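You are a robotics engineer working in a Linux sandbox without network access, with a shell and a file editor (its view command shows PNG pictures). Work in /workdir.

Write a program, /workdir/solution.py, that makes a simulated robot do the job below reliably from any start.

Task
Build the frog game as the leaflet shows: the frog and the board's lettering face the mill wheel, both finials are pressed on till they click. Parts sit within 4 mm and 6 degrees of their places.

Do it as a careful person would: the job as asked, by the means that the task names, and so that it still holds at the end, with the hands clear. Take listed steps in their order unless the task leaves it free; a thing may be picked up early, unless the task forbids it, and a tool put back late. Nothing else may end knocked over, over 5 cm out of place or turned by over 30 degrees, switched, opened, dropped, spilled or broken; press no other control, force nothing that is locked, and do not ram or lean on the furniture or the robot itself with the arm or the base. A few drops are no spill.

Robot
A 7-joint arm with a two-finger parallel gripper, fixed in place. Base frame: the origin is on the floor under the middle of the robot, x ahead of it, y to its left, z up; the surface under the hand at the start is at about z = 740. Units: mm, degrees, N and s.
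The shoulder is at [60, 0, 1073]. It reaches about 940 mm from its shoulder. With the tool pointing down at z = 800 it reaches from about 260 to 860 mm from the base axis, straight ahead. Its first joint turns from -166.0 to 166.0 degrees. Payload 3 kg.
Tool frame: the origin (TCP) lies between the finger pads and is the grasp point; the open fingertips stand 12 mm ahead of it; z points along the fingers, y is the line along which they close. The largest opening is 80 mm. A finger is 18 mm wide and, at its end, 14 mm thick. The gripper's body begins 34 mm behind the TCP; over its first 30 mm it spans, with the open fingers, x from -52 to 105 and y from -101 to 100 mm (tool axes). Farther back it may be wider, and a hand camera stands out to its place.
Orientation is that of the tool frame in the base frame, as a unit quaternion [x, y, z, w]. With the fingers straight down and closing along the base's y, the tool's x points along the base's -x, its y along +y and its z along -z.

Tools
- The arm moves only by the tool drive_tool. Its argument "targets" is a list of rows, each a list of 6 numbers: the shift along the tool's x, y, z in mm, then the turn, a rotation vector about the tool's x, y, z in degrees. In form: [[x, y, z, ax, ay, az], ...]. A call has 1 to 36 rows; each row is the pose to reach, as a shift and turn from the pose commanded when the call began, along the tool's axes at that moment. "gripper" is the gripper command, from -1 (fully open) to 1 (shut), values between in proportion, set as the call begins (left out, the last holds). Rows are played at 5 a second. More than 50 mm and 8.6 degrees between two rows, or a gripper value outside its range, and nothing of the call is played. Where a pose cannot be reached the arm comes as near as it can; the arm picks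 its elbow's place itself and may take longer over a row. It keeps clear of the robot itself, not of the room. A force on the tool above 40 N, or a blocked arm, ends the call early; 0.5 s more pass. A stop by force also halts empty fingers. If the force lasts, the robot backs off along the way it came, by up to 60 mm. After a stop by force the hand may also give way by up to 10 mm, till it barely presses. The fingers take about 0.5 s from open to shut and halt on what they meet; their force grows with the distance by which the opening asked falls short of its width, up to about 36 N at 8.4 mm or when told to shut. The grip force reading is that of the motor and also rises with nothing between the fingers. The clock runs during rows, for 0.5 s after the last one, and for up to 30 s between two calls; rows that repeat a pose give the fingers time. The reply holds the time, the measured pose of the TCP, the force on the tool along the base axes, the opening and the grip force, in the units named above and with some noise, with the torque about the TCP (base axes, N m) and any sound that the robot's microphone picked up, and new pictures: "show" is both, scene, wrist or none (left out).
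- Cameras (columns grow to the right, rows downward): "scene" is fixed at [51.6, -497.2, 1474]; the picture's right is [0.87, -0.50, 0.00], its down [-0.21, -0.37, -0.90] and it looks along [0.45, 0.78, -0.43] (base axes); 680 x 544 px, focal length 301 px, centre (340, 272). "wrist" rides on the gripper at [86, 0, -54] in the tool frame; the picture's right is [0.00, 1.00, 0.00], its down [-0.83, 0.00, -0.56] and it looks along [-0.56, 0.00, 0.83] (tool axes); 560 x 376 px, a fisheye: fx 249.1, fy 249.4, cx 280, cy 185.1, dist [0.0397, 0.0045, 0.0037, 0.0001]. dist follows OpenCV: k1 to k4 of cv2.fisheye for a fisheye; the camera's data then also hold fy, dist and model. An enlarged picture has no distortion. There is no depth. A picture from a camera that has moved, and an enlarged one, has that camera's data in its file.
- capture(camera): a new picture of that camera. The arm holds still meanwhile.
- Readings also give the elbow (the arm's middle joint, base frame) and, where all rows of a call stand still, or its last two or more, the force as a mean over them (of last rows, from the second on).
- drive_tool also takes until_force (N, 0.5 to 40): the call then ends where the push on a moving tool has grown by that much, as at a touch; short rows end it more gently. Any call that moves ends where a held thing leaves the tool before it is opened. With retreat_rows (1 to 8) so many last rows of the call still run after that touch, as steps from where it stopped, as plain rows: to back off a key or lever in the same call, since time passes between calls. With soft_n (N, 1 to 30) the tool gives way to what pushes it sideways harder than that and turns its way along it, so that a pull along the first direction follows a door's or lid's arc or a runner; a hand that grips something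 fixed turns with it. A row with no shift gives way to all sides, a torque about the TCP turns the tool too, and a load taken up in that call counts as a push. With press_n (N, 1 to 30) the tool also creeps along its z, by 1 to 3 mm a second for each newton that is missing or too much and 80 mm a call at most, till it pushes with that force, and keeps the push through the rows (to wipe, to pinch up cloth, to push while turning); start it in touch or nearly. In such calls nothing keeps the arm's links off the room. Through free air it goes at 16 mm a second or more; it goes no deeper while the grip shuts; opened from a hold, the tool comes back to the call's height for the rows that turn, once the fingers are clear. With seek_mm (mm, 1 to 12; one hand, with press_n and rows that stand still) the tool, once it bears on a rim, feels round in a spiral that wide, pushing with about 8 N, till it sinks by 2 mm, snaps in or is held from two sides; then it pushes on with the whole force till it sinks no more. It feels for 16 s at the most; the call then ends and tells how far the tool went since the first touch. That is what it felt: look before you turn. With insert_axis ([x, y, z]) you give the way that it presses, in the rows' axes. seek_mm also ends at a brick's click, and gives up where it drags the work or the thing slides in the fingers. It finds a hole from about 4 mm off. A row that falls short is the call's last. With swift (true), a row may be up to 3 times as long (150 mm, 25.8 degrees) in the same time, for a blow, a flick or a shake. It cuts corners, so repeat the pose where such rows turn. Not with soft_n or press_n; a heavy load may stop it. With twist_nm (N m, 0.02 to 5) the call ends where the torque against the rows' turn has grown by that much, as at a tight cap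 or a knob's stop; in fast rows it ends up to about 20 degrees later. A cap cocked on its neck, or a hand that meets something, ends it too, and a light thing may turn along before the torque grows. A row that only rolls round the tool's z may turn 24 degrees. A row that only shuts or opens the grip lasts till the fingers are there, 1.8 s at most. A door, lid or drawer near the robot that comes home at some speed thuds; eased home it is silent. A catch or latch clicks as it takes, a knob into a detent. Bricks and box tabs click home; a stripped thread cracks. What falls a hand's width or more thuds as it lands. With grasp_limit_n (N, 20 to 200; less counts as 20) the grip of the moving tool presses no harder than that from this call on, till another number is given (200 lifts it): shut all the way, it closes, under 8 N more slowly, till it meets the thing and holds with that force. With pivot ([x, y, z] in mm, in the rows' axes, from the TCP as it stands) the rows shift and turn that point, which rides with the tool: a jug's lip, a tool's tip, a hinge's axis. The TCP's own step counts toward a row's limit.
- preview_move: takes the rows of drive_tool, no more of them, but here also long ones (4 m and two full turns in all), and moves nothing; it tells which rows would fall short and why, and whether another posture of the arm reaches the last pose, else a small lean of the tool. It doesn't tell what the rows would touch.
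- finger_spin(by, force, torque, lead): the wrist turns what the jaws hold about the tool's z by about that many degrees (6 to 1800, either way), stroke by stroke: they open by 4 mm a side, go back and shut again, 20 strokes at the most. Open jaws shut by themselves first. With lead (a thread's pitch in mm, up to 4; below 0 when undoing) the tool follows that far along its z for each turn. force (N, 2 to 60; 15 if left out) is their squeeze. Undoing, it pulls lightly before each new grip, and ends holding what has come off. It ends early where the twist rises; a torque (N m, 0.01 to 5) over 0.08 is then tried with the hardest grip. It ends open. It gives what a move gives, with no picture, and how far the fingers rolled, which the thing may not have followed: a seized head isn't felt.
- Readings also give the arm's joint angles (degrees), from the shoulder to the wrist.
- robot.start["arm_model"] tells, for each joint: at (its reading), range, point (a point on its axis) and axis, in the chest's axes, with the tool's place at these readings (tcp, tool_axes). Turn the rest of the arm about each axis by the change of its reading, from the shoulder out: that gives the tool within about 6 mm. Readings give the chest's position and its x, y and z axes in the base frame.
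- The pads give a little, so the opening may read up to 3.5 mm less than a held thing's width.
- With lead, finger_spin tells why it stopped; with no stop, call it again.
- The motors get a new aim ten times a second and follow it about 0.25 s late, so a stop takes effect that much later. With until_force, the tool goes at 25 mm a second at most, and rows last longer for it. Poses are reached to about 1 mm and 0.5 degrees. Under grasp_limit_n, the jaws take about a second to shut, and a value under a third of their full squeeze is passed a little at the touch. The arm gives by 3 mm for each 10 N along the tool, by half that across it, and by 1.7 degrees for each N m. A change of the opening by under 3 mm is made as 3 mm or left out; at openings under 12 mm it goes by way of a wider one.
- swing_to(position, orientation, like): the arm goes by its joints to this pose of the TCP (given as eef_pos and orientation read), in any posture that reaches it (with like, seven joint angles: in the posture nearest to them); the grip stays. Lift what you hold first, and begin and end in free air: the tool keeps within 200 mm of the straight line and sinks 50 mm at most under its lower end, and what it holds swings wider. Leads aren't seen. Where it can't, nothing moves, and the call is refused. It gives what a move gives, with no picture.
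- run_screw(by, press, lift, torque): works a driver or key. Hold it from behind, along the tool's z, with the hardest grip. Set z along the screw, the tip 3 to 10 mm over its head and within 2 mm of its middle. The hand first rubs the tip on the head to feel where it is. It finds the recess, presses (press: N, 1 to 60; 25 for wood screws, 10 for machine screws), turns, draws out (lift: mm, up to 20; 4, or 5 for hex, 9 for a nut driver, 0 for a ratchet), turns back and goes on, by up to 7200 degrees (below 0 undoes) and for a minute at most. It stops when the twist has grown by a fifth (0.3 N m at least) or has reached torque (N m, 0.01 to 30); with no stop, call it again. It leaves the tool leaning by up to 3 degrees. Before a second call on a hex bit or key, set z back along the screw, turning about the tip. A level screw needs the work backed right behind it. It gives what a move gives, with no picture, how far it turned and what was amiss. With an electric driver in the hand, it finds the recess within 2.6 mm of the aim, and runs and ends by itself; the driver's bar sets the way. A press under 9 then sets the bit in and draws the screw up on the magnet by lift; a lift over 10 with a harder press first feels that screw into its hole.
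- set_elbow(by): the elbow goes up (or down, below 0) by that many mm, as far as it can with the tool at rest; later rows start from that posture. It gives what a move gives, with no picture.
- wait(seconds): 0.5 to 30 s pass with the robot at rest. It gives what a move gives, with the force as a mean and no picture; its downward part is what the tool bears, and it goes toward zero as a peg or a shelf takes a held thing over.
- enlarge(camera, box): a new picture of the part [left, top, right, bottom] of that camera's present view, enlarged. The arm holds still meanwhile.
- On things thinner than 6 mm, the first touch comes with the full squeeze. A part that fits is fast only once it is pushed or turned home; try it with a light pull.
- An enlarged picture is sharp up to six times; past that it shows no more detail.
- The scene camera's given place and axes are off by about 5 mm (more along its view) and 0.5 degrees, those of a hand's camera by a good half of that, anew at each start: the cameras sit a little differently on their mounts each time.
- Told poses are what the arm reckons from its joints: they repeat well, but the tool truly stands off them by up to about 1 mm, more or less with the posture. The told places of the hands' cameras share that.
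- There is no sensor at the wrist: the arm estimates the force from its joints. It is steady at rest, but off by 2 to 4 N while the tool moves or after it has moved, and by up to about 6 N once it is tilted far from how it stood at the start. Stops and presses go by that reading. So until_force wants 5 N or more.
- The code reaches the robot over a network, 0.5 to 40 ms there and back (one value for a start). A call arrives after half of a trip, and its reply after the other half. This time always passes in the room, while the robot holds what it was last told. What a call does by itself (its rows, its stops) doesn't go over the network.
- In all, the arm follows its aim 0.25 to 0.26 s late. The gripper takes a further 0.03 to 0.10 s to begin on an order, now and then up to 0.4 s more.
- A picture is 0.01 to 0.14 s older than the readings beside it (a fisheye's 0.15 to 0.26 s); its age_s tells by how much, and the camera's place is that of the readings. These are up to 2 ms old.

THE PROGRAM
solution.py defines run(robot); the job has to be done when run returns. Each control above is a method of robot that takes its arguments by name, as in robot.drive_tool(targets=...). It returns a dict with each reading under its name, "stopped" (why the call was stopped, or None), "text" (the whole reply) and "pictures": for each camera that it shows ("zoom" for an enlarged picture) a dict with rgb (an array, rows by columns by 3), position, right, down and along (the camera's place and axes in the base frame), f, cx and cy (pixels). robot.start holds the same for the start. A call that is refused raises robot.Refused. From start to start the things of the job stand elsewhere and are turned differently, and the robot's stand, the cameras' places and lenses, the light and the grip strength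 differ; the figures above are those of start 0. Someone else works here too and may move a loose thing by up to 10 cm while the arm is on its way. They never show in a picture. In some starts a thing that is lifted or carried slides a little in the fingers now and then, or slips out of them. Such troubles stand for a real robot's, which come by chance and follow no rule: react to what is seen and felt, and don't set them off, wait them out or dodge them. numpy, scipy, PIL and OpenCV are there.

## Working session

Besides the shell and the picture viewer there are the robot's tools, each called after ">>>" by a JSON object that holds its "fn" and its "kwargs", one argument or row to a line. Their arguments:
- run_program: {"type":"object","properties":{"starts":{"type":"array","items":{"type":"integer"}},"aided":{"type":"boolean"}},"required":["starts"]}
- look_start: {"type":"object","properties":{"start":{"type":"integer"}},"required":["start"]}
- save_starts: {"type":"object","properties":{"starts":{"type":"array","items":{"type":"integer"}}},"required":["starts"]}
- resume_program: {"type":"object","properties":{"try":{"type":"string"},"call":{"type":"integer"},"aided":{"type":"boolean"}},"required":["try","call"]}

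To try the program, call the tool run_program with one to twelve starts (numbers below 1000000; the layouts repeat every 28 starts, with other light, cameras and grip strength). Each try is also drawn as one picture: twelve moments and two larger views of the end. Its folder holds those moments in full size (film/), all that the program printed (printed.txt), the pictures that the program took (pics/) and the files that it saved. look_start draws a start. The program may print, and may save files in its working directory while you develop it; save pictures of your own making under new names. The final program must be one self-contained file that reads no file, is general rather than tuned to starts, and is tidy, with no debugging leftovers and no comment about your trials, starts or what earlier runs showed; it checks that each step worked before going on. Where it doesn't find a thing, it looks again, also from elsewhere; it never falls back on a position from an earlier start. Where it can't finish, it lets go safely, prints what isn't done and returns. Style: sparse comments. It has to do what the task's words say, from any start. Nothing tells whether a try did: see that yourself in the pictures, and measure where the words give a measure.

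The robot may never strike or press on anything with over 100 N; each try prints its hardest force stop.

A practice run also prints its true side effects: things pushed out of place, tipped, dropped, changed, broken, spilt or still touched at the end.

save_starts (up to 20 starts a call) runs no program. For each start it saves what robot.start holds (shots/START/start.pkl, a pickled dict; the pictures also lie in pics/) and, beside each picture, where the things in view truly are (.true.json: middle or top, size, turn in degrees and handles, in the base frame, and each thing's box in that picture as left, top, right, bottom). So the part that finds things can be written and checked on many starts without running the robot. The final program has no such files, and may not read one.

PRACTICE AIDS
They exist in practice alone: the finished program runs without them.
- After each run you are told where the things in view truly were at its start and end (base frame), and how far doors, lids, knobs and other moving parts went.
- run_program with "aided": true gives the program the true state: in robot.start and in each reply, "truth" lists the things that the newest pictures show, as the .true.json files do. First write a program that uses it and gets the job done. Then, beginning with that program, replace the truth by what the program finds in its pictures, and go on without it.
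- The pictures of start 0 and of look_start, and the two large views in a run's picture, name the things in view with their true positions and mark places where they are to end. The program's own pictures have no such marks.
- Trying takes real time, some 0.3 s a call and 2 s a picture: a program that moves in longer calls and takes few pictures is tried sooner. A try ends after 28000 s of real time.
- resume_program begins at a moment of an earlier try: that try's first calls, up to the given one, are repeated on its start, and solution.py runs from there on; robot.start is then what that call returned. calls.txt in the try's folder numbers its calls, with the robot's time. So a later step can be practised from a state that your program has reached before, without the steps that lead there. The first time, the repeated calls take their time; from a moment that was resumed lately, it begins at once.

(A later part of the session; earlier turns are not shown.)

```bash
cd /workdir && cat src/d_kinematics.py src/e_arm.py src/f_scene.py
```

```text
# ---------------------------------------------------------------- the arm


class Trouble(Exception):
    """A step did not go as planned."""
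    weight = 1


class Impasse(Trouble):
    """A trouble that trying again will hardly mend."""
    weight = 4


class Kinematics:
    def __init__(self, start):
        model = start["arm_model"]
        chest = frame(start["chest position"], np.array(start["chest axes"]).T)
        self.at = np.array(model["at"])
        self.limits = np.array(model["range"]).T
        self.points = apply(chest, model["point"])
        self.axes = unit(np.array(model["axis"]) @ chest[:3, :3].T)
        self.tool = chest @ frame(model["tcp"], Rotation.from_matrix(np.array(model["tool_axes"]).T).as_matrix())
        self.shoulder = self.points[0]

    def forward(self, q):
        """Tool poses, joint points and joint axes for rows of joint angles."""
        T = np.tile(np.eye(4), (len(q), 1, 1))
        points, axes = [], []
        for point, axis, turn in zip(self.points, self.axes, np.radians(q - self.at).T):
            points.append(T[:, :3, :3] @ point + T[:, :3, 3])
            axes.append(T[:, :3, :3] @ axis)
            K, turn = np.cross(np.eye(3), axis), turn[:, None, None]
            step = np.tile(np.eye(4), (len(q), 1, 1))
            step[:, :3, :3] += np.sin(turn) * K + (1 - np.cos(turn)) * (K @ K)
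            step[:, :3, 3] = point - step[:, :3, :3] @ point
            T = T @ step
        return T @ self.tool, np.stack(points, 1), np.stack(axes, 1)

    def inverse(self, goals, seeds=None):
        """Joint angles with the elbow up, and a cost that is infinite where a goal is out of reach."""
        goals = np.array(goals)
        low, high = self.limits[0] + 7, self.limits[1] - 7
        low[3], high[3] = 33, self.limits[1, 3] - 3
        if seeds is None:
            R = goals[:, :3, :3] @ DOWN[:3, :3]
            azimuth = heading([R[:, 0, 0] + R[:, 1, 1], R[:, 1, 0] - R[:, 0, 1]])
            q = np.tile([0.0, 25, 0, 110, 0, 45, 0], (len(goals), 1))
            q[:, 0] = heading((goals[:, :3, 3] - 200 * goals[:, :3, 2] - self.shoulder).T)
            centre = self.limits[:, 6].mean()
            q[:, 6] = (q[:, 0] - azimuth - centre + 180) % 360 - 180 + centre
        else:
            q = np.broadcast_to(seeds, (len(goals), 7)).astype(float)
        freedom = np.array([1, 1, 0.05, 1, 1, 1, 1])
        for _ in range(30):
            q = np.clip(q, low, high)
            T, points, axes = self.forward(q)
            turn = Rotation.from_matrix(goals[:, :3, :3] @ T[:, :3, :3].transpose(0, 2, 1)).as_rotvec()
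            error = np.c_[(goals[:, :3, 3] - T[:, :3, 3]) / 300, turn]
            missed = norm(error, axis=1)
            if missed.max() < 1e-3:
                break
            Jt = np.concatenate([np.cross(axes, T[:, None, :3, 3] - points) / 300, axes], axis=2)
            free = Jt * freedom[:, None]
            pull = np.linalg.solve(Jt.transpose(0, 2, 1) @ free + 1e-3 * np.eye(6), error[..., None])
            step = np.degrees(free @ pull)[..., 0]
            q = q + step / np.maximum(1, abs(step).max(1, keepdims=True) / 25)
        q = np.clip(q, low, high)
        cramped = np.maximum(0, 1 - np.minimum(q - low, high - q) / 20)
        return q, np.where(missed < 2e-3, np.sum(cramped ** 2, axis=1), np.inf)


class Arm:
    def __init__(self, robot):
        self.robot, self.kinematics, self.camera = robot, Kinematics(robot.start), Camera()
        self.clicks = 0
        self.note(robot.start)
        self.lens = robot.capture(camera="wrist")["pictures"]["wrist"]
        self.mount = inv(self.pose) @ camera_pose(self.lens)
        self.fixed = View(robot.start["pictures"]["scene"], Camera())

    def note(self, reply):
        self.pose = frame(reply["eef_pos"], Rotation.from_quat(reply["orientation"]).as_matrix())
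        self.joints, self.gap = np.array(reply["joint angles"]), reply["finger_gap"]
        self.push, self.stopped = reply["wrist_force"][2], reply["stopped"]
        self.clicks += any(sound in str(reply.get("heard")) for sound in ("snap", "click"))
        self.still, self.picture = False, None
        return not self.stopped

    def follow(self, poses, **options):
        """Plays the poses as rows, measured from where the tool is. True unless it was stopped."""
        origin = self.pose
        for k in range(0, len(poses), 36):
            rows = [untwist(inv(origin) @ T).tolist() for T in poses[k:k + 36]]
            if not self.note(self.robot.drive_tool(targets=rows, **options)):
                return False
            origin = poses[k + len(rows) - 1]
        return True

    def drive(self, goal, step=30, **options):
        return self.follow(line(self.pose, goal, step), **options)

    def rise(self, height, step=30):
        return self.drive(raised(self.pose, height), step)

    def settle(self, goal, heights):
        """Comes down over the goal in steps, each of which makes up for the error of the last."""
        return all(self.drive(raised(goal, height), 5, until_force=9) for height in heights)

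    def swing(self, joints):
        """Goes by the joints, or by rows along the same way where that is refused."""
        for q in np.linspace(self.joints, joints, int(abs(joints - self.joints)[0] / 60) + 2)[1:]:
            way = self.kinematics.forward(np.linspace(self.joints, q, int(abs(q - self.joints).max() / 10) + 2))[0][1:]
            quaternion = Rotation.from_matrix(way[-1][:3, :3]).as_quat()
            try:
                self.note(self.robot.swing_to(position=way[-1][:3, 3].tolist(), orientation=quaternion.tolist(), like=q.tolist()))
            except self.robot.Refused:
                self.follow([T for a, b in zip([self.pose, *way], way) for T in line(a, b, 30)])
            if self.stopped:
                return False
        return True

    def set_gap(self, gap):
        self.follow([self.pose] * 2, gripper=float(np.clip(1 - gap / 40, -1, 1)))

    def rest(self):
        if not self.still:
            self.note(self.robot.wait(seconds=0.5))
            self.still = True

    def as_view(self, picture):
        return View(picture, self.camera, [(gripper_model(round(self.gap)), self.pose)])

    def view(self):
        self.rest()
        self.picture = self.picture or self.robot.capture(camera="wrist")["pictures"]["wrist"]
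        return self.as_view(self.picture)

    def enlarge(self, camera, lens, pose, centre, radius):
        self.rest()
        p = apply(inv(pose), centre)
        half = min(radius * norm(p) / max(p[2], 1), 0.9 * p[2])
        pixels = to_pixels(lens, p + half * np.array([EX, -EX, EY, -EY]))
        low, high = np.maximum(pixels.min(0), 0), np.minimum(pixels.max(0), lens["rgb"].shape[1::-1])
        if angle(p, EZ) < 65 and min(high - low) >= 20:
            return self.robot.enlarge(camera=camera, box=[int(v) for v in (*low, *high)])["pictures"]["zoom"]

    def zoom(self, centre, radius):
        """The hand camera's enlarged view of a ball in the room, or its whole view if that is no better."""
        picture = self.enlarge("wrist", self.lens, self.pose @ self.mount @ self.camera.error, centre, radius)
        return self.as_view(picture) if picture else self.view()

    def watch(self, centre, radius):
        """The same for the fixed camera."""
        fixed = self.fixed
        radius = max(radius, norm(centre - fixed.pose[:3, 3]) / 7)
        picture = self.enlarge("scene", fixed.lens, fixed.pose, centre, radius)
        picture = picture or self.robot.capture(camera="scene")["pictures"]["scene"]
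        return View(picture, fixed.camera, self.body(self.pose, self.joints))

    def body(self, pose, joints):
        """The hand and the links as placed models."""
        _, (points,), _ = self.kinematics.forward(joints[None])
        chain = [points[0] - 350 * EZ, points[1], points[3], points[5], points[6]]
        links = [(ROD, shift(*a) @ onto(EZ, b - a) @ shift(z=-r) @ np.diag([r, r, norm(b - a) + 2 * r, 1]))
                 for a, b, r in zip(chain, chain[1:], (105, 105, 90, 65))]
        return [(hand_model(round(self.gap)), pose), *links]


# ---------------------------------------------------------------- the scene


@dataclass
class Place:
    stand: "Thing"  # None on the bench
    local: np.ndarray
    depth: float  # how far a part goes down from the first touch
    cost: float = 0.0

    @property
    def pose(self):
        return self.stand.pose @ self.local if self.stand else self.local


class Thing:
    """Its pose is kept relative to what carries it, and is None while it has to be looked for."""

    def __init__(self, kind, seat=None, carrier=None, local=None):
        self.kind, self.model, self.name, self.seat = kind, kind.model, kind.name, seat
        self.carrier, self.local, self.gripped, self.hint = carrier, local, None, None
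        self.clicked = self.detour = self.fallen = self.read = False
        self.views, self.bound_for = [], []

    @property
    def seated(self):
        return self.carrier is self.seat.stand

    @property
    def done(self):
        return self.seated and (self.clicked or self.kind is not FINIAL)

    @property
    def pose(self):
        base = SAME if self.carrier is None else self.carrier.pose
        return None if base is None or self.local is None else base @ self.local

    @property
    def middle(self):
        return apply(self.pose, self.model.middle)

    def put(self, pose, carrier=None):
        self.carrier, self.local = carrier, self.kind.usual(pose) if carrier is None else inv(carrier.pose) @ pose

    def lose(self):
        if self.pose is not None:
            self.hint = self.middle
        self.fallen |= self.carrier is not None
        self.carrier, self.local, self.read = None, None, False


class Scene:
    def __init__(self, arm):
        self.arm = arm
        self.table, self.rack, self.holder, self.leaflet = self.fixtures = [Thing(k) for k in (TABLE, RACK, HOLDER, LEAFLET)]

        def seat(x, y, z, depth):
            return Place(self.table, shift(x, y, DECK + z), depth)

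        posts = [Thing(POST, seat(s * 132.1, 92.1, -19, 19), self.holder, shift(s * 30 - 25, 25, 6)) for s in SIDES]
        self.parts = [
            Thing(FROG, seat(0, 39.2, 0, 6)),
            Thing(WHEEL, seat(0, -54, 22, 12)),
            *(Thing(HOOP, seat(s * 80, -54, -20, 20), self.holder, shift(s * 45, -30, 6)) for s in (1, -1)),
            *posts,
            Thing(BACK, seat(0, 92.1, 0, 95), self.rack, shift(-52, 0, 8) @ rz(90)),
            *(Thing(SIDE, seat(s * 132.2, 0, 0, 95), self.rack, shift(26 - s * 26, 0, 8)) for s in SIDES),
            *(Thing(FINIAL, Place(post, shift(z=115), 10)) for post in posts),
        ]
        self.slots = [(p.kind, Place(p.carrier, p.local, 17)) for p in self.parts if p.carrier is self.holder]
        racked = ([(BACK, shift(y=y) @ rz(90)) for y in (0, -55, 55)] + [(SIDE, shift(y=y)) for y in (0, -25, 25)]
                  + [(SIDE, shift(0, y - 40, 85.5) @ rx(-90)) for y in (-55, 55)]
                  + [(BACK, shift(0, y, 125.2) @ rz(90) @ ry(s * 90) @ shift(z=-50)) for y in (-55, 55) for s in SIDES])
        self.slots += [(kind, Place(self.rack, shift(x, 0, 8) @ rz(a) @ T, 19))
                       for kind, T in racked for x in (-52, 0, 52) for a in (0, 180)]
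        self.ground = []

    def known(self, *without):
        return [t for t in self.fixtures + self.parts if t.pose is not None and t not in without]

    def held(self):
        return next((p for p in self.parts if p.carrier is self.arm), None)

    def is_empty(self, stand):
        return stand.kind in (RACK, HOLDER) and all(p.carrier is not stand for p in self.parts)

    def screens(self, *without):
        return [(t.model, t.pose) for t in self.known(*without)]

    def outline(self, thing):
        """The model to look for, with what a stand still holds, and the things that may hide it."""
        load = [p for p in self.parts if p.carrier is thing and thing is not self.table]
        model = joined([(thing.model, SAME), *((p.model, p.local) for p in load)]) if load else thing.model
        return model, self.screens(thing, *load)

    def floor(self, point, without=None):
        """The height of what a thing would lie on there."""
        for stand, height in ((self.table, DECK), (self.holder, HOLDER.model.high[2]), (self.rack, 8)):
            if stand in self.known(without) and all(abs(apply(inv(stand.pose), point)[:2]) < stand.model.high[:2]):
                return stand.pose[2, 3] + height
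        return BENCH_Z if self.table.pose is None else self.table.pose[2, 3]

    def align_cameras(self, overview):
        """Learns how the fixed camera sits, from its view of what the hand's camera has found."""
        model = joined(self.screens(self.leaflet))
        offsets = grid(30, 2) @ overview.pose[:3, :3].T
        guess = rank(model, [SAME], offsets, [overview], (), 2)[0][1]
        overview.camera.calibrated = align(overview, model, SAME, (), (6, 6, 12, 0.6, 0.6, 0.6), guess)

    def side_views(self, centre, radius, stand=None):
        """The fixed camera's view, if it can be used, brought in line with a stand that was just measured."""
        views = [self.arm.watch(centre, radius)] if self.arm.fixed.camera.calibrated else []
        if views and stand:
            model, screens = self.outline(stand)
            align(views[0], model, stand.pose, screens, (0.1, 0.1, 0.1, 0.08, 0.08, 0.01))
        return views

    def close_ups(self, part, stand=None):
        radius = part.model.radius + 12
        return [self.arm.zoom(part.middle, radius), *self.side_views(part.middle, radius, stand)]

    def sightings(self, thing, centre, radius):
        """Where the thing may lie, by its colour, and how far off each of those points it may be."""
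        view, (colour, width, height, spread) = self.arm.view(), thing.kind.patch
        eye, points = view.pose[:3, 3], []
        for p in blobs(view, colour, BENCH_Z + height, width, centre, radius, 4, self.outline(thing)[1]):
            ray = [p + (eye - p) * k / (eye - p)[2] - height * EZ for k in range(int(DECK), -1, -2)]
            points.append((next((q for q in ray if q[2] < self.floor(q, thing) + 2), ray[-1]), spread))
        if thing in self.fixtures:
            points.append((centre, 120))
        return [(np.r_[p[:2], self.floor(p, thing)], reach) for p, reach in points]

    def spot(self, thing, centre, radius, least=SEEN):
        """Looks for the thing about the centre, from where the hand is."""
        (model, screens), best = self.outline(thing), Fit(None)
        for point, reach in self.sightings(thing, centre, radius):
            if best.merit < SURE:
                view = self.arm.view() if thing in self.fixtures else self.arm.zoom(point + 15 * EZ, model.radius + reach + 15)
                found = search(model, [shift(*point) @ resting(model, turn) for turn in thing.kind.lies], reach, [view], screens)
                if found.merit > best.merit and found.count > 30 and self.vacant(thing, found.pose):
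                    best = found
        if best.merit > least:
            thing.put(best.pose)
            self.ground += list(apply(best.pose, thing.model.hull)[:, :2])
        return best.merit > least

    def spot_in_slot(self, part):
        """Sees whether a part that fell has dropped into a slot or its seat below."""
        model, screens = part.model, self.screens(part)
        places = [p for p in [part.seat, *self.free_slots(part)] if p.stand.pose is not None
                  and norm((apply(p.pose, model.middle) - part.hint)[:2]) < 40]
        if not places:
            return False
        middle = apply(places[0].pose, model.middle)
        views = [self.arm.zoom(middle, model.radius + 45), *self.side_views(middle, model.radius + 45)]
        fits = []
        for place in places:
            slides = np.outer(range(-28, 29, 2) if place.stand is self.rack else [0], place.stand.pose[:3, 1])
            pivot = frame(raised(place.pose, 8)[:3, 3], place.stand.pose[:3, :3])
            leans = [SAME] if place is part.seat else [turn(a) for turn in (rx, ry) for a in range(-15, 16, 3)]
            poses = [pivot @ lean @ inv(pivot) @ place.pose @ turn for lean in leans for turn in part.kind.alike]
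            T = rank(model, poses, slides, views, screens, 2)[0][1]
            fits.append(fit(model, T, views, (1, 1, 0.5, 2, 2, 1), screens, pivot))
        found, place = max(zip(fits, places), key=lambda pair: pair[0].evidence)
        if found.merit > SEEN + 0.05 and found.count > 60:
            part.put(found.pose, place.stand)
            part.fallen = False
        return not part.fallen

    def identify(self, part, poses, views):
        """Settles how a part that fell lies, from rough poses and close views from several sides."""
        model, screens, middle = part.model, self.screens(part), apply(poses[0], part.model.middle)
        rests = [shift(*middle[:2], floor) @ resting(model, turn) for turn in part.kind.lies
                 for floor in {self.floor(middle + step) for step in grid(30, 30)}]
        flat = search(model, rests, 15 + 0.5 * model.radius, views, screens)
        fits = [best_of(model, starts, views, screens) for starts in (poses, [flat.pose])]
        found = self.rest(part, max(fits, key=lambda f: f.evidence * (0.2 + self.alone(part, f.pose))), views)
        if found.merit > FAINT and found.evidence > 35 and self.alone(part, found.pose):
            part.put(found.pose)
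            part.views, part.fallen = views, True
        return part.pose is not None

    def rest(self, part, aslant, views):
        """The fit of the part lying flat, unless the views clearly favour the one aslant."""
        flat = levelled(part.model, part.kind.usual(aslant.pose), self.floor(apply(aslant.pose, part.model.middle)))
        found = fit(part.model, flat, views, LEVEL, self.screens(part))
        return aslant if aslant.evidence > 1.2 * found.evidence else found

    def alone(self, thing, pose):
        return all(norm(apply(pose, thing.model.middle) - t.middle) > 12 for t in self.known(thing) if t.kind is thing.kind)

    def vacant(self, thing, pose):
        others = [t for t in self.known(thing) if t.carrier is not thing]
        return self.alone(thing, pose) and all(distance(thing.model, pose, t.model, t.pose, 0) > -5 for t in others)

    def refresh(self):
        """Follows up things under the hand that are no longer where they were. True if there were any."""
        moved, view = False, self.arm.view()
        for thing in self.known(self.leaflet):
            model, screens = self.outline(thing)
            if not (thing.carrier or self.is_empty(thing) or thing.fallen) and angle(view.pose[:3, 3] - thing.middle, EZ) < 55:
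                before, found = thing.pose, fit(model, thing.pose, [view], LEVEL, screens)
                if found.count > 30 and (found.merit < SEEN or apart(before, found.pose)[0] > 6):
                    moved |= self.spot(thing, thing.middle, 150 + model.radius, SURE) and apart(before, thing.pose)[0] > 4
        return moved

    def measure(self, part):
        """Takes a close look at a part that is about to be gripped. False if it lies otherwise than was thought."""
        view, before, screens = self.arm.zoom(part.middle, part.model.radius + 12), part.pose, self.screens(part)
        if part.carrier:
            self.measure_stand(part.carrier, view)
        if part.carrier is self.rack:
            slides = np.outer(range(-30, 31, 2), self.rack.pose[:3, 1])
            part.put(rank(part.model, [part.pose], slides, [view], screens, 2)[0][1], self.rack)
        sigma = (1, 1, 0.1, 0.1, 0.1, 2) if part.carrier else (8, 8, 0.1, 0.1, 0.1, 15)
        if part.fallen:
            views = [view, *part.views]
            part.put(self.rest(part, fit(part.model, before, views, FREE, screens), views).pose)
        found = fit(part.model, part.pose, [view], sigma, screens)
        if found.merit < SURE and not part.carrier:
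            turned = search(part.model, [before], 12, [view], screens)
            found = turned if turned.evidence > 1.25 * found.evidence else found
        if found.merit < (FAINT if part.kind in (HOOP, POST) and not part.carrier else SEEN):
            part.lose()
            raise Trouble("it is not where it was")
        part.put(found.pose, part.carrier)
        return apart(before, part.pose)[1] < 8

    def measure_held(self, part, stand=None):
        """Sees how the part sits between the fingers. False if it has moved there and can't be seen well."""
        hand, model, screens, views = self.arm.pose, part.model, self.screens(part), self.close_ups(part, stand)
        chunky = part.kind in (FROG, WHEEL, FINIAL)
        firm = (0.7, 0.7, 0.5, 4, 4, 4) if chunky else (0.5, 0.6, 0.4, 2.5 if part.kind is HOOP else 0.5, 0.6, 0.8)
        kept = fit(model, hand @ part.gripped, views, firm, screens, hand)
        across = part.local[1, :3]
        square = across * [1, 1, 0] if part.kind is FINIAL and abs(across[2]) < 0.7 else nearest_axis(across)
        starts = [rx(a) @ part.local for a in (range(-24, 25, 8) if part.kind is HOOP else [0])]
        starts += [onto(part.local[:3, :3] @ square, EY) @ part.local] * int(angle(across, square) > 4)
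        turned = [hand @ ry(s * a) @ start for s in SIDES for a in (1, 4, 8, 13, 19, 27, 37, 50) for start in starts]
        pivot = hand @ ry(heading([-hand[2, 2], -hand[2, 0]]))
        slides = lattice([-9, 0, -6], [10, 1, 16], 3) if chunky else lattice([-18, 0, -6], [19, 1, 31], 3)
        slid = rank(model, turned, slides.reshape(-1, 3) @ pivot[:3, :3].T, views, screens, 3)
        loose = np.maximum(firm, (1.5, 0, 4, 6 if part.kind is HOOP else 0, 4, 0))
        best = max((fit(model, T, views, loose, screens, pivot) for _, T in [(0, part.pose), *slid[:5]]), key=lambda f: f.evidence)
        moved = best.evidence > 1.3 * kept.evidence
        if moved:
            part.gripped = inv(hand) @ best.pose
        part.put((best if moved else kept).pose, self.arm)
        return chunky or not moved or any(self.exposure(part, hand, view) > 0.2 for view in views[1:])

    def exposure(self, part, hand, view):
        """How well the view would show the held part from the side."""
        T = hand @ part.local
        share = view.shows(apply(T, part.model.wire), self.screens(part)).mean()
        return share * abs(unit(hand[:3, 3] - view.pose[:3, 3]) @ hand[:3, 1])

    def measure_stand(self, stand, view):
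        model, screens = self.outline(stand)
        sigma = (1, 1, 0.2, 1, 1, 1.5) if stand.kind is POST else LEVEL
        found = fit(model, stand.pose, [self.arm.view(), view], sigma, screens, stand.pose)
        if found.merit < 0.25:
            if self.is_empty(stand):
                self.slots = [(kind, place) for kind, place in self.slots if place.stand is not stand]
            else:
                (stand.carrier or stand).lose()
            raise Trouble(f"the {stand.name} is not where it was")
        stand.put(found.pose, stand.carrier)

    def confirm(self, part):
        """Whether the part is seen to sit in its seat."""
        seat, screens, views = part.seat.pose, self.screens(part), self.close_ups(part)
        spins = [rx(a) for a in range(0, 90, 15)] if part.kind is WHEEL else [SAME]
        found = max((fit(part.model, seat @ spin, views, (1, 1, 1, 3, 3, 3), screens) for spin in spins), key=lambda f: f.merit)
        off = norm(apply(found.pose, part.model.middle) - apply(seat, part.model.middle))
        axes = {"mill wheel": [0], "finial": [2]}.get(part.name, [0, 2])
        return found.merit > SEEN and off < 3.5 and all(angle(found.pose[:3, k], seat[:3, k]) < 5 for k in axes)

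    def lettering(self, board):
        """The contrast where the lettering should be; 0 if that place can't be seen."""
        points, contrast = apply(board.pose, lattice((-80, -4.5, 62), (81, -4, 86), 2).reshape(-1, 3)), 0
        for view in self.close_ups(board):
            seen = view.shows(points, self.screens(board))
            if seen.mean() > 0.4 and angle(board.middle - view.pose[:3, 3], board.pose[:3, 1]) < 75:
                ground, letters = np.percentile(sample(view.rgb, view.project(points[seen])[None])[..., 0], [25, 90])
                contrast = max(contrast, letters / max(ground, 1))
        return contrast

    def clearings(self, part):
        points = self.table.pose[:3, 3] + grid(600, 20)
        inside, free = self.inland(points), self.elbow_room(part, points)
        score = np.minimum(free, 150) - 0.15 * abs(norm(points[:, :2], axis=1) - 560)
        found = []
        for k in np.argsort(-score):
            p = points[k]
            if inside[k] > 0.2 * part.model.radius and free[k] > 45 and self.floor(p) == p[2]:
                found += [p] * all(norm(p - other) > 70 for other in found)
        return found[:3]

    def is_free(self, part, place):
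        return all(distance(part.model, place.pose, *other, 15) >= 15 for other in self.screens(part, place.stand))

    def free_slots(self, part):
        return [p for kind, p in self.slots if kind is part.kind and p.stand.pose is not None and self.is_free(part, p)]

    def stopovers(self, part):
        """Places where the part can be put down; those where it could topple cost more."""
        rests = [resting(part.model, turn) for turn in part.kind.stands]
        places = [Place(None, shift(*p) @ T, 0, 3 + 0.1 * top(part.model, T)) for p in self.clearings(part) for T in rests]
        slots = [] if part.kind is POST and part.detour else self.free_slots(part)
        return slots + [p for p in places if self.is_free(part, p)]

    def inland(self, points):
        """How far the points lie within the ground that things were seen to stand on."""
        bounds = ConvexHull(self.ground).equations
        return -(points[..., :2] @ bounds[:, :2].T + bounds[:, 2]).max(-1)

    def elbow_room(self, part, points):
        return KDTree(np.vstack([apply(T, model.wire)[:, :2] for model, T in self.screens(part)])).query(points[..., :2])[0]

    def headroom(self, path, margin):
        """How far over each pose the hand and its load clear everything; below zero where they may sink."""
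        part = self.held()
        body = np.vstack([hand_model(round(self.arm.gap)).wire[::5], *([apply(part.local, part.model.wire[::2])] if part else [])])
        points = np.vstack([apply(T, body) for T in path])
        rises = [model.headroom(apply(inv(T), points), T[2, :3], margin) for model, T in self.screens(part)]
        return np.max([BENCH_Z + 45 - points[:, 2], *rises], axis=0).reshape(len(path), -1).max(1)

    def room(self, hand, T, things, limit):
        """Distances from the hand at that pose to the bench and to each of the things."""
        return np.array([bottom(hand, T) - BENCH_Z, *(distance(hand, T, *thing, limit) for thing in things)]).clip(None, limit)
```

```bash
cd /workdir && sed -n 1,330p src/g_build.py
```

```text
# ---------------------------------------------------------------- the job

HOVER = 55.0
LEEWAY = 80.0  # how early a carried part rises, in case something is moved into its way
LETTERED = 1.7
PATIENCE = 1450  # seconds of computing after which the job is given up


@dataclass
class Move:
    grip: Grip
    place: Place
    cost: float


class Builder:
    def __init__(self, robot):
        self.arm = Arm(robot)
        self.scene = Scene(self.arm)
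        self.kinematics = self.arm.kinematics
        self.lookouts, self.album = [], []
        self.deadline = time.process_time() + PATIENCE

    def must(self, went_well):
        part = self.scene.held()
        if part and self.arm.gap < 3:
            part.lose()
            self.arm.set_gap(80 if self.aloft(self.arm.pose)[2, 3] < self.arm.pose[2, 3] + 20 else 20)
            raise Trouble("it slipped out of the fingers")
        if not went_well:
            raise Trouble(f"the arm was stopped: {self.arm.stopped}")

    def aloft(self, T, extra=0.0):
        """The pose over T at which the hand and its load pass over everything on the bench."""
        scene, part = self.scene, self.scene.held()
        skyline = max([BENCH_Z + 135] + [top(t.model, t.pose) for t in scene.known(part, scene.leaflet)])
        lowest = min(bottom(hand_model(80), T), bottom(part.model, T @ part.local) if part else np.inf)
        return raised(T, max(0.0, skyline + 25 + extra - lowest))

    def travel(self, goal):
        """Goes up, and over everything to above the goal."""
        arm = self.arm
        seeds = np.array([arm.joints, self.kinematics.inverse([goal])[0][0]])
        for extra, inward in ((0, 0), (25, 0), (25, 30), (60, 30), (110, 60), (160, 120), (230, 120)):
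            ends = [self.aloft(T, extra) for T in (arm.pose, goal)]
            ends = [shift(*-inward * unit(T[:3, 3] * [1, 1, 0])) @ T if norm(T[:2, 3]) > 550 else T for T in ends]
            joints, cost = self.kinematics.inverse(ends, seeds)
            path = self.kinematics.forward(np.linspace(*joints, 24))[0]
            wanting = self.scene.headroom(path, 20)
            sag = max(self.aloft(T)[2, 3] - T[2, 3] for T in path)
            if np.isfinite(cost[1]) and sag < 10 and wanting.max() <= max(0, wanting[0], wanting[-1]) + 3:
                break
        else:
            return self.carry(self.aloft(goal), 25)
        if ends[0][2, 3] > arm.pose[2, 3] + 3:
            self.must(arm.follow(line(arm.pose, self.aloft(arm.pose), 30) + line(self.aloft(arm.pose), ends[0], 30)))
        self.must(arm.swing(joints[1]))
        if extra:
            self.must(arm.drive(self.aloft(goal)))

    def carry(self, goal, margin=16):
        """Goes to the goal without haste, and no higher than what stands in the way calls for."""
        arm, start = self.arm, self.arm.pose
        joints = np.linspace(arm.joints, self.kinematics.inverse([goal])[0][0], 41)
        turns, ways = self.kinematics.forward(joints)[0], []
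        for bulge in (0, 40, 90, 150, 250):
            path = [frame((1 - s) * start[:3, 3] + s * goal[:3, 3], T[:3, :3]) for s, T in zip(np.linspace(0, 1, 41), turns)]
            for T, inward in zip(path, bulge * np.sin(np.linspace(0, np.pi, 41))):
                T[:2, 3] += np.clip(480 - norm(T[:2, 3]), -inward, inward) * unit(T[:2, 3])
            heights, early = np.array(path)[:, 2, 3], int(40 * LEEWAY / max(apart(start, goal)[0], LEEWAY))
            rise = maximum_filter(heights + self.scene.headroom(path, margin), 2 * early + 1).clip(heights)
            rise = np.minimum(np.maximum.accumulate(rise), np.maximum.accumulate(rise[::-1])[::-1]) - heights
            path = list(map(raised, path, rise))
            missed = np.isinf(self.kinematics.inverse(path, joints)[1]).sum()
            overhang = -self.scene.inland(np.array(path)[:, :3, 3]).clip(None, 0).mean() if self.scene.held() else 0
            ways.append((rise.mean() + overhang + 0.15 * bulge + 40 * missed, path))
        self.must(arm.follow(paced([start, *min(ways, key=lambda way: way[0])[1]], 22)))

    def vantages(self, target, choices, height=1150.0):
        """Reachable tool poses that look at the target, for pairs of a turn and a tilt of the hand."""
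        poses = []
        for turn, tilt in choices:
            R = rz(heading(target - self.kinematics.shoulder) + turn) @ ry(tilt) @ DOWN
            ray = apply(R @ ry(-24), EZ)
            poses.append(shift(*(target + ray * (height - target[2]) / ray[2])) @ R @ shift(*-self.arm.mount[:3, 3]))
        return [T for T, cost in zip(poses, self.kinematics.inverse(poses)[1]) if np.isfinite(cost)]

    def find(self, thing):
        if thing.fallen and self.scene.spot_in_slot(thing):
            return
        ways = (self.look_for_news, self.look_by_colour) if thing.fallen else (self.look_by_colour, self.look_for_news)
        if not any(way(thing) for way in ways):
            raise Impasse(f"the {thing.name} is nowhere to be seen")

    def look_for_news(self, part):
        """Looks for a part where the bench is no longer as it was."""
        scene, model = self.scene, part.model
        if not self.album or part in scene.fixtures:
            return False
        changes = [Change(model, view, scene.screens(), *then) for view, then in zip(self.tour(), self.album)]
        for peak in novelties(model, changes, part.hint, 550, 3):
            poses, views = fillings(model, changes, peak, 120), []
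            middle = apply(poses[0], model.middle)
            for T in self.vantages(middle, ((0, 5), (90, 5), (180, 15), (-90, 5), (180, 28), (0, 20), (45, 20), (-45, 20)))[:3]:
                self.travel(T)
                views.append(self.arm.zoom(middle, model.radius + 35))
            if views and scene.identify(part, poses, views):
                return True
        return False

    def look_by_colour(self, thing):
        """Looks for a thing that lies in a usual way: from here, then from elsewhere."""
        scene, arm = self.scene, self.arm
        ahead = apply(rz(heading(arm.pose[:3, 3])), [650, 0, BENCH_Z])
        middle = ahead if scene.table.pose is None else scene.table.pose[:3, 3]
        if thing is scene.leaflet:
            thing.hint = middle + 300 * unit(middle * [1, 1, 0])
        centre, radius = (middle, 560) if thing.hint is None else (thing.hint, 250 + thing.model.radius)
        least = SURE if thing.fallen else SEEN
        if scene.spot(thing, centre, radius, least):
            return True
        sweep = [apply(rz(heading(middle) + a), [r, 0, BENCH_Z]) for a, r in ((0, 680), (-28, 680), (25, 700), (-50, 560))]
        for target in sweep if thing.hint is None else [thing.hint, *sweep]:
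            for T in self.vantages(target, ((0, 10), (180, 25), (90, 10), (-90, 10), (0, -10)))[:4 if target is thing.hint else 2]:
                self.travel(T)
                if scene.spot(thing, target, 400, least):
                    return True
        return False

    def calibrate(self):
        """Views the table from several sides to learn how the camera sits on the hand."""
        arm, table, views = self.arm, self.scene.table, []
        for choices in (((100, 0), (80, 10), (60, 0)), ((180, 25), (140, 25)), ((-100, 0), (-80, 10), (-60, 0)),
                        ((0, -12),), ((0, 18), (0, 8), (0, 0))):
            for T in self.vantages(table.middle, choices, 1130)[:1]:
                self.travel(T)
                views.append(arm.zoom(table.middle, 190))
        pose, strain = calibrate(arm.camera, TABLE.model, table.pose, views)
        if strain > 6:
            arm.camera.error = SAME
            table.lose()
            raise Trouble("the views of the game table don't agree")
        arm.camera.calibrated = True
        table.put(pose)

    def tour(self):
        """Goes round the lookouts, which together see behind everything on the bench."""
        arm, table, views = self.arm, self.scene.table, []
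        if not self.lookouts:
            r, a = norm(table.middle[:2]), heading(table.middle)
            for turn, radius, angles in ((0, r - 120, (-35, -8, 22)), (180, min(r + 170, 830), (32, 13, -13, -32))):
                for b in angles:
                    self.lookouts += self.vantages(apply(rz(a + b), [radius, 0, BENCH_Z]), [(turn, 15), (turn - 25, 15), (turn + 25, 15)])[:1]
        for T in self.lookouts:
            self.travel(T)
            if arm.gap < 75:
                arm.set_gap(80)
            views.append(arm.view())
            self.scene.refresh()
        return views

    def survey(self):
        scene = self.scene
        if scene.table.pose is None:
            self.find(scene.table)
        overview = self.arm.watch(scene.table.middle, 380)
        if not self.arm.camera.calibrated:
            self.calibrate()
        for thing in scene.fixtures + scene.parts:
            if thing.pose is None:
                self.find(thing)
        scene.align_cameras(overview)
        self.album = [(view, scene.screens()) for view in self.tour()]
        return True

    def read_board(self, board):
        """Makes sure which face of the back board bears the lettering."""
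        scene, hidden = self.scene, []
        for _ in SIDES:
            contrast = scene.lettering(board)
            front = heading(board.pose[:3, 1]) - heading(board.middle - self.kinematics.shoulder)
            for T in self.vantages(board.middle, [(front + a, tilt) for a in (0, 30, -30) for tilt in (-10, 0)])[:2]:
                if contrast < LETTERED:
                    self.travel(T)
                    scene.refresh()
                    contrast = max(contrast, scene.lettering(board))
            if contrast >= LETTERED:
                board.read = True
                return
            hidden += [board.local] * int(contrast == 0)
            board.local = board.local @ rz(180)
        if len(hidden) != 1:
            raise Trouble("its lettering can't be seen")
        board.local, board.read = hidden[0], True

    def effort(self, poses, lift):
        """The cost of reaching each pose and the one that far above it."""
        if not poses:
            return [], np.zeros(0)
        joints, cost = self.kinematics.inverse(poses)
        return joints, cost + self.kinematics.inverse(list(map(raised, poses, np.broadcast_to(lift, len(poses)))), joints)[1]

    def crowding(self, T, joints, gap, things, least=1.0):
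        """The cost of how near the hand and wrist come to things on the way down to the pose."""
        hand, room = hand_model(round(gap)), 12
        for height in (0, 15, 40, 90, 160):
            room = np.minimum(room, self.scene.room(hand, raised(T, height), things, 12))
            if room.min() < least:
                return np.inf
        _, (points,), (axes,) = self.kinematics.forward(joints[None])
        wrist = np.array([points[5] + k * 55 * axes[5] - back * axes[4] for k in (-1, 0, 1) for back in (0, 90, 180)])
        if any(model.clearance(apply(inv(P), wrist), 70) < 60 + least for model, P in things):
            return np.inf
        return 2 * np.sum((1 - room / 12) ** 2)

    def holds(self, part, pose):
        """The grips that can take the part at that pose, cheap ones first, with the fingertips off the floor."""
        scene, others = self.scene, self.scene.screens(part)
        found = [g for g in part.kind.grips if (T := pose @ g.pose)[2, 2] < -0.55 and abs(T[2, 1]) < 0.5]
        if part.fallen and np.allclose(pose, part.pose):
            found += [g for g in part.kind.righting_grips(pose) if g.at(pose)[2, 2] < -0.5]
        joints, costs = self.effort([g.at(pose) for g in found], HOVER)
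        costs += [g.cost for g in found]
        for k in np.argsort(costs)[:np.isfinite(costs).sum()]:
            grip, fingers = found[k], gripper_model(round(found[k].opening))
            least = max(0.0, bottom(part.model, pose) + 2 - bottom(fingers, pose @ grip.pose))
            for short in np.arange(least, 11.5, 2.5):
                if scene.room(fingers, raised(grip.at(pose), short), others, 2).min() >= 1:
                    grip = replace(grip, pose=inv(pose) @ raised(pose @ grip.pose, short), by_tips=short > 7)
                    cost = costs[k] + (short - least) / 3 + self.crowding(grip.at(pose), joints[k], grip.opening, [*others, (part.model, pose)])
                    if np.isfinite(cost):
                        yield replace(grip, cost=cost)
                    break

    def plan(self, part, places, pose=None):
        """A cheap move to one of the places, for the part lying at the pose or else as it is held."""
        held, others = pose is None, self.scene.screens(part)
        options = iter([Grip(inv(part.local), self.arm.gap)]) if held else self.holds(part, pose)
        places = [replace(p, local=p.local @ turn) for p in places for turn in part.kind.alike]
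        best = Move(None, None, np.inf)
        while places and not best.grip and (batch := list(itertools.islice(options, 12))):
            pairs = [(g, p, T) for p in places for g in batch if (T := p.pose @ g.pose)[2, 2] < -0.45 and abs(T[2, 1]) < 0.6]
            joints, costs = self.effort([T for _, _, T in pairs], [p.depth + (10 if held else 25) for _, p, _ in pairs])
            costs += [g.cost + p.cost + 2 * abs(T[2, 1]) for g, p, T in pairs]
            for k in np.argsort(costs)[:300]:
                grip, place, T = pairs[k]
                if costs[k] < best.cost - 0.1:
                    cost = costs[k] + self.crowding(T, joints[k], grip.width + 10, others, -1.5 if held else 1.0)
                    best = min(best, Move(grip, place, cost), key=lambda move: move.cost)
        return best if best.grip else None

    def route(self, part, pose):
        """The next move toward the seat: straight there, or else by way of places for a new grip."""
        direct = self.plan(part, [part.seat], pose)
        if direct and not part.detour:
            return direct
        bound_for, part.bound_for = part.bound_for, []
        if pose is None and (move := self.plan(part, bound_for)):
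            return move
        goals, spare = [part.seat], self.scene.stopovers(part)
        for _ in range(3):
            onward = [(p, self.plan(part, goals, p.pose)) for p in spare]
            goals = [replace(p, cost=p.cost + move.cost) for p, move in onward if move]
            spare = [p for p, move in onward if not move]
            if move := self.plan(part, goals, pose):
                return move
        return direct

    def share_seats(self, part):
        """Lets twins trade seats if that makes for easier moves."""
        def cost(part, seat):
            move = self.plan(part, [seat], part.pose)
            return move.cost if move else 15

        for twin in self.scene.known(part):
            if twin.kind is part.kind and not twin.seated:
                if cost(part, twin.seat) + cost(twin, part.seat) < cost(part, part.seat) + cost(twin, twin.seat) - 0.5:
                    part.seat, twin.seat = twin.seat, part.seat

    def access(self, part, poses):
        """The cost of gripping the part if others stood at the given poses; None takes one away."""
        kept = {p: (p.carrier, p.local) for p in poses}
        for p in poses:
            p.carrier, p.local = None, poses[p]
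        cost = min((grip.cost for grip in itertools.islice(self.holds(part, part.pose), 6)), default=np.inf)
        for p in poses:
            p.carrier, p.local = kept[p]
        return cost

    def pick(self, part, grip):
        arm, scene = self.arm, self.scene
        self.travel(grip.at(part.pose))
        if scene.refresh():
            return
        self.must(arm.drive(raised(grip.at(part.pose), HOVER), 12, gripper=1 - grip.opening / 40))
        if not scene.measure(part):
            return
        self.must(arm.settle(grip.at(part.pose), (35, 4, 0)))
        if grip.by_tips:
            arm.drive(raised(arm.pose, -6), 1, until_force=6)
            arm.rise(0.8)
        arm.set_gap(0)
        if abs(arm.gap - grip.width) > 3.5:
            arm.set_gap(grip.opening)
            raise Trouble("the fingers did not close on it")
        place = Place(part.carrier, part.local, 0)
        part.put(part.pose @ grip.lean, arm)
        way = 24 * (part.pose[:3, :3] @ nearest_axis(part.pose[2, :3]) if place.stand else EZ)
        part.gripped = gripped = part.local
        fallen, part.fallen = part.fallen, False
        start = arm.pose
        self.must(arm.drive(shift(*way) @ start, 6))
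        scene.measure_held(part, place.stand)
        if apart(inv(gripped), inv(part.local))[0] > 7 and not fallen:
            arm.drive(start, 3, until_force=7)
            self.release(part, place)
            part.lose()
            raise Trouble("it slid in the fingers")

    def release(self, part, place):
        arm = self.arm
        arm.set_gap(arm.gap + 10)
        part.put(place.pose, place.stand)
        self.must(arm.follow([arm.pose @ shift(z=-8)] + line(arm.pose @ shift(z=-8), raised(arm.pose, HOVER), 15)))

    def lower(self, aim, depth):
        """Lines up over a place and goes down till the part bears on something."""
        arm = self.arm
        if arm.settle(aim, depth + np.array([9, 5.5, 2.5])):
            way = [arm.pose]
```

```bash
cd /workdir && sed -n 331,620p src/g_build.py
```

```text
            for height, step in ((max(depth - 5, 1), 1), (np.clip(depth - 5, 1, 12), 5), (-5, 1.5)):
                way += line(way[-1], raised(aim, height), step)
            arm.follow(way[1:], until_force=7)
        self.must(True)

    def show(self, part):
        """Holds the part where the fixed camera sees it from the side, and measures it there."""
        arm, scene = self.arm, self.scene
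        spots = [arm.pose[:3, 3], *(t.middle for t in scene.known() if t.kind in (TABLE, RACK, HOLDER)), *scene.clearings(part)]
        poses = [self.aloft(shift(*p[:2]) @ rz(a) @ shift(*-arm.pose[:3, 3]) @ arm.pose) for p in spots for a in range(0, 360, 30)]
        joints, costs = self.kinematics.inverse(poses)
        for k in np.flatnonzero(np.isfinite(costs)):
            arm.fixed.screens = arm.body(poses[k], joints[k])
            costs[k] += norm(joints[k] - arm.joints) / 100 - 12 * min(scene.exposure(part, poses[k], arm.fixed), 0.4)
        self.carry(poses[np.argmin(costs)])
        scene.measure_held(part)

    def line_up(self, part, place, shown):
        """Brings the held part over the place and measures both. False if the move has to be planned anew."""
        arm, scene, before = self.arm, self.scene, part.local
        if apart(raised(place.pose, place.depth), part.pose)[0] > 30:
            self.carry(raised(place.pose @ inv(part.local), place.depth + 32))
            if scene.refresh():
                return False
        self.must(arm.drive(raised(place.pose @ inv(part.local), place.depth + 26), 12))
        if place.stand:
            scene.measure_stand(place.stand, arm.zoom(apply(place.pose, [0, 0, min(place.depth - 20, 0)]), 70))
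        if not scene.measure_held(part, place.stand) and not shown:
            self.show(part)
            return apart(before, part.local)[1] < 8 and self.line_up(part, place, True)
        return apart(before, part.local)[1] < 8

    def lodge(self, part, place):
        arm, clicks = self.arm, self.arm.clicks
        for attempt, offset in enumerate([(0, 0), (0, 0), (1.5, 0), (-1.5, 0), (0, 1.5), (0, -1.5)]):
            if not self.line_up(part, place, attempt > 0):
                return
            self.lower(place.pose @ shift(*offset) @ inv(part.local), place.depth)
            if abs(part.pose[2, 3] - place.pose[2, 3]) < 3.2:
                part.clicked, part.detour = arm.clicks > clicks, False
                return self.release(part, part.seat if place.stand is part.seat.stand else place)
            self.must(arm.rise(place.pose[2, 3] + place.depth + 20 - part.pose[2, 3], 8))
            if attempt % 3 == 0 and part.kind not in (FROG, WHEEL, FINIAL):
                before = part.local
                self.show(part)
                if apart(before, part.local)[1] > 8:
                    raise Trouble("it turned in the fingers")
        part.detour = not part.detour
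        raise Trouble("it doesn't go into its place")

    def ways_out(self, part):
        """Level shifts along which a part can slide, first those after which it can be gripped."""
        scene, model, pose = self.scene, part.model, part.pose
        others = [(m, T, min(distance(model, pose, m, T, 3), 3) - 2) for m, T in scene.screens(part)]
        ways = []
        for direction in apply(rz(heading(pose[:3, 2])), circle(1, 4 if part.kind is FINIAL else 16)):
            for length in range(10, 151, 10):
                way = length * direction
                if scene.inland(part.middle + way) < min(scene.inland(part.middle), 0) - 1:
                    break
                if any(distance(model, shift(*way) @ pose, m, T, 3) < least for m, T, least in others):
                    break
                ways += [way] * (length in (20, 40, 70, 110, 150))

        def gain(way):
            end = part.middle + way
            return min(scene.elbow_room(part, end), 120) - 0.25 * norm(way) - max(0, norm(end[:2]) - 800)

        halfway = []
        for way in sorted(ways, key=gain, reverse=True)[:16]:
            if next(self.holds(part, levelled(model, shift(*way) @ pose, scene.floor(part.middle + way))), None):
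                yield way
            elif gain(way) > gain(0 * way):
                halfway.append(way)
        yield from halfway

    def pushes(self, part, ahead):
        """Tool poses and joint angles that put one finger of the open hand behind the part, best first."""
        things, points = self.scene.screens(), apply(part.pose, part.model.wire) - part.middle
        lane = points[abs(points @ np.cross(EZ, ahead)) < 14]
        rear = lane[lane @ ahead < (lane @ ahead).min() + 6]
        tip = part.middle + ((rear @ ahead).min() - 12) * ahead + max(rear[:, 2].max() - 5, points[:, 2].min() + 6) * EZ
        turns = list(itertools.product(range(0, 360, 10), range(-40, 41, 8), range(-16, 17, 8), SIDES))
        poses = [shift(*tip) @ rz(a) @ DOWN @ ry(tilt) @ rx(roll) @ shift(0, 47 * side, -12) for a, tilt, roll, side in turns]
        joints, costs = self.effort(poses, HOVER)
        costs += [abs(tilt) / 30 + abs(roll) / 16 - 3 * side * T[:3, 1] @ ahead for T, (_, tilt, roll, side) in zip(poses, turns)]
        free = ((costs[k] + 3 * cost, k) for k in np.argsort(costs)[:np.isfinite(costs).sum()]
                if (cost := self.crowding(poses[k], joints[k], 80, things, -1)) < np.inf)
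        return [(poses[k], joints[k]) for _, k in sorted(itertools.islice(free, 30))]

    def plan_nudge(self, part):
        """A tool pose relative to the part's middle, and the shift by which to push from there."""
        pushes = lru_cache(maxsize=None)(lambda *ahead: self.pushes(part, np.array(ahead)))
        others = self.scene.screens(part)
        for way in self.ways_out(part):
            for start, joints in pushes(*unit(way).round(4)):
                path = line(start, shift(*way + 5 * unit(way)) @ start, 15)
                checks = zip(path, *self.kinematics.inverse(path, joints))
                if all(cost + self.crowding(T, q, 80, others, -1) < np.inf for T, q, cost in checks):
                    return shift(*-part.middle) @ start, way + 5 * unit(way)

    def nudge(self, part):
        """Pushes a part that can't be gripped where it is."""
        for T in self.vantages(part.middle, ((0, 20), (180, 25), (0, 10), (90, 10), (-90, 10), (0, 0)))[:1]:
            self.travel(T)
            if not self.scene.measure(part):
                return
        arm, plan = self.arm, self.plan_nudge(part)
        if plan is None:
            part.lose()
            raise Impasse("there is no way to get at it")
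        behind, way = plan
        self.travel(shift(*part.middle) @ behind)
        self.must(arm.drive(shift(*part.middle + HOVER * EZ) @ behind, 12, gripper=-1))
        if not self.scene.measure(part):
            return
        self.must(arm.settle(shift(*part.middle) @ behind, (35, 4, 0)))
        start = arm.pose
        arm.drive(shift(*way) @ start, 3, until_force=9)
        part.put(arm.pose @ inv(start) @ part.pose)
        part.lose()
        self.must(arm.drive(shift(*-4 * unit(way)) @ arm.pose, 3) and arm.drive(self.aloft(arm.pose), 15))

    def press(self, part):
        """Pushes a finial down with the shut fingertips till it clicks."""
        arm, scene, clicks = self.arm, self.scene, self.arm.clicks
        crown = apply(part.pose, [0, 0, 34])
        poses = [shift(*crown) @ rz(heading(crown)) @ ry(-lean) @ rz(a) @ DOWN @ shift(z=-12)
                 for lean in (0, 8, 16) for a in range(0, 360, 30)]
        joints, costs = self.effort(poses, 60)
        costs += [angle(T[:3, 2], -EZ) / 5 + self.crowding(T, q, 0, scene.screens(part)) for T, q in zip(poses, joints)]
        touch = inv(part.pose) @ poses[np.argmin(costs)]
        self.travel(part.pose @ touch)
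        if scene.refresh():
            return
        arm.set_gap(0)
        self.must(arm.settle(part.pose @ touch, (20, 12)))
        rest = arm.push
        arm.drive(raised(part.pose @ touch, -5), 2, until_force=12)
        for _ in range(12):
            if arm.clicks > clicks or arm.push - rest > 30 or not arm.rise(-2.5, 1.5):
                break
        part.clicked = arm.clicks > clicks
        self.must(arm.rise(HOVER + 10, 10))
        if not part.clicked:
            raise Trouble("it did not click")

    def inspect(self, parts, here):
        """Makes sure that parts sit in their seats, looking from other sides at those in doubt."""
        scene, table = self.scene, self.scene.table
        doubtful = [part for part in parts if not (here and scene.confirm(part))]
        front = heading(table.pose[:3, 1]) - heading(table.middle - self.kinematics.shoulder)
        for turn in (0, 70, -70, 140, -140):
            if doubtful:
                target = np.mean([part.middle for part in doubtful], axis=0)
                for T in self.vantages(target, [(front + turn + a, tilt) for a in (0, 25, -25) for tilt in (0, 12, -12)], 1130)[:1]:
                    self.travel(T)
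                    scene.refresh()
                    scene.measure_stand(table, self.arm.zoom(table.middle, 190))
                    doubtful = [part for part in doubtful if not scene.confirm(part)]
        for part in reversed(doubtful):
            print(f"{part.name}: it is not in its place")
            part.lose()

    def advance(self, part):
        """Takes the next step toward seating the part."""
        scene = self.scene
        for thing in scene.fixtures + [part]:
            if thing.pose is None:
                self.find(thing)
        if part.seated:
            return self.press(part)
        if part.kind is BACK and not part.read:
            return self.read_board(part)
        pose = None if part is scene.held() else part.pose
        move = self.route(part, pose) if pose is None or next(self.holds(part, pose), None) else None
        if move is None and pose is not None:
            return self.nudge(part)
        move = move or self.plan(part, scene.stopovers(part))
        if move is None:
            raise Impasse("there is no place to put it")
        if pose is not None:
            part.bound_for = [move.place] * (move.place.stand is not part.seat.stand)
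            return self.pick(part, move.grip)
        self.lodge(part, move.place)
        if part.seated:
            self.inspect([part], here=True)

    def persist(self, name, step):
        """Repeats a step till it reports success, unless it goes wrong too often."""
        troubles = 0
        for _ in range(30):
            if troubles > 7 or time.process_time() > self.deadline:
                break
            try:
                if step():
                    return True
            except (Trouble, self.arm.robot.Refused) as trouble:
                print(f"{name}: {trouble}")
                troubles += getattr(trouble, "weight", 1)
        return False

    def work_on(self, part, done):
        def step():
            if not done():
                self.advance(part)
            return done()

        return self.persist(part.name, step)

    def put_aside(self, part):
        part.detour = True
        self.work_on(part, lambda: not part.detour)
        self.let_go()

    def fetch_finials(self, part):
        """Brings in finials that would be out of reach once this part and those after it stand."""
        scene = self.scene
        built = {p: p.seat.pose for p in scene.parts if p.kind is not FINIAL}
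        for finial in [p for p in scene.known() if p.kind is FINIAL and not p.seated]:
            posts = [p for p in scene.parts if p.carrier is scene.holder]
            now, later = self.access(finial, {}), self.access(finial, built)
            if now == later == np.inf and self.access(finial, dict.fromkeys(posts)) < np.inf:
                if self.access(finial, {part: built[part]}) < np.inf:
                    continue
                for post in posts:
                    if self.access(finial, {}) == np.inf:
                        self.put_aside(post)
            if later >= now + 4:
                self.put_aside(finial)

    def install(self, part):
        if part.pose is not None and not part.seated:
            self.share_seats(part)
        if part.kind in (POST, BACK):
            self.fetch_finials(part)
        return self.work_on(part, lambda: part.done)

    def let_go(self):
        """Sets down what the hand still holds."""
        arm, part = self.arm, self.scene.held()
        if part:
            poses = [shift(*p - part.middle) @ raised(arm.pose, part.middle[2] - bottom(part.model, part.pose))
                     for p in self.scene.clearings(part)]
            for T, joints, cost in zip(poses, *self.effort(poses, HOVER)):
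                if cost + self.crowding(T, joints, 80, self.scene.screens(part)) < np.inf:
                    with suppress(Trouble, arm.robot.Refused):
                        self.carry(raised(T, 30))
                        break
        if self.scene.held():
            arm.drive(raised(arm.pose, BENCH_Z - 5 - bottom(part.model, part.pose)), 3, until_force=7)
            arm.set_gap(arm.gap + 15)
            part.lose()
            arm.rise(HOVER, 15)

    def review(self):
        if self.scene.table.pose is None:
            self.find(self.scene.table)
        self.inspect(self.scene.parts, here=False)
        return True

    def build(self):
        parts = self.scene.parts
        if not self.persist("survey", self.survey):
            return
        for _ in range(3):
            if not all(part.done or self.install(part) for part in parts):
                return
            if self.persist("last look", self.review) and all(part.done for part in parts):
                return

    def finish(self):
        self.let_go()
        self.arm.drive(self.aloft(self.arm.pose))
        self.arm.set_gap(80)
        missing = [part.name for part in self.scene.parts if not part.done]
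        print(f"Not done: {', '.join(missing)}." if missing else "The frog game is built.")


def run(robot):
    builder = Builder(robot)
    try:
        builder.build()
    finally:
        builder.finish()
```

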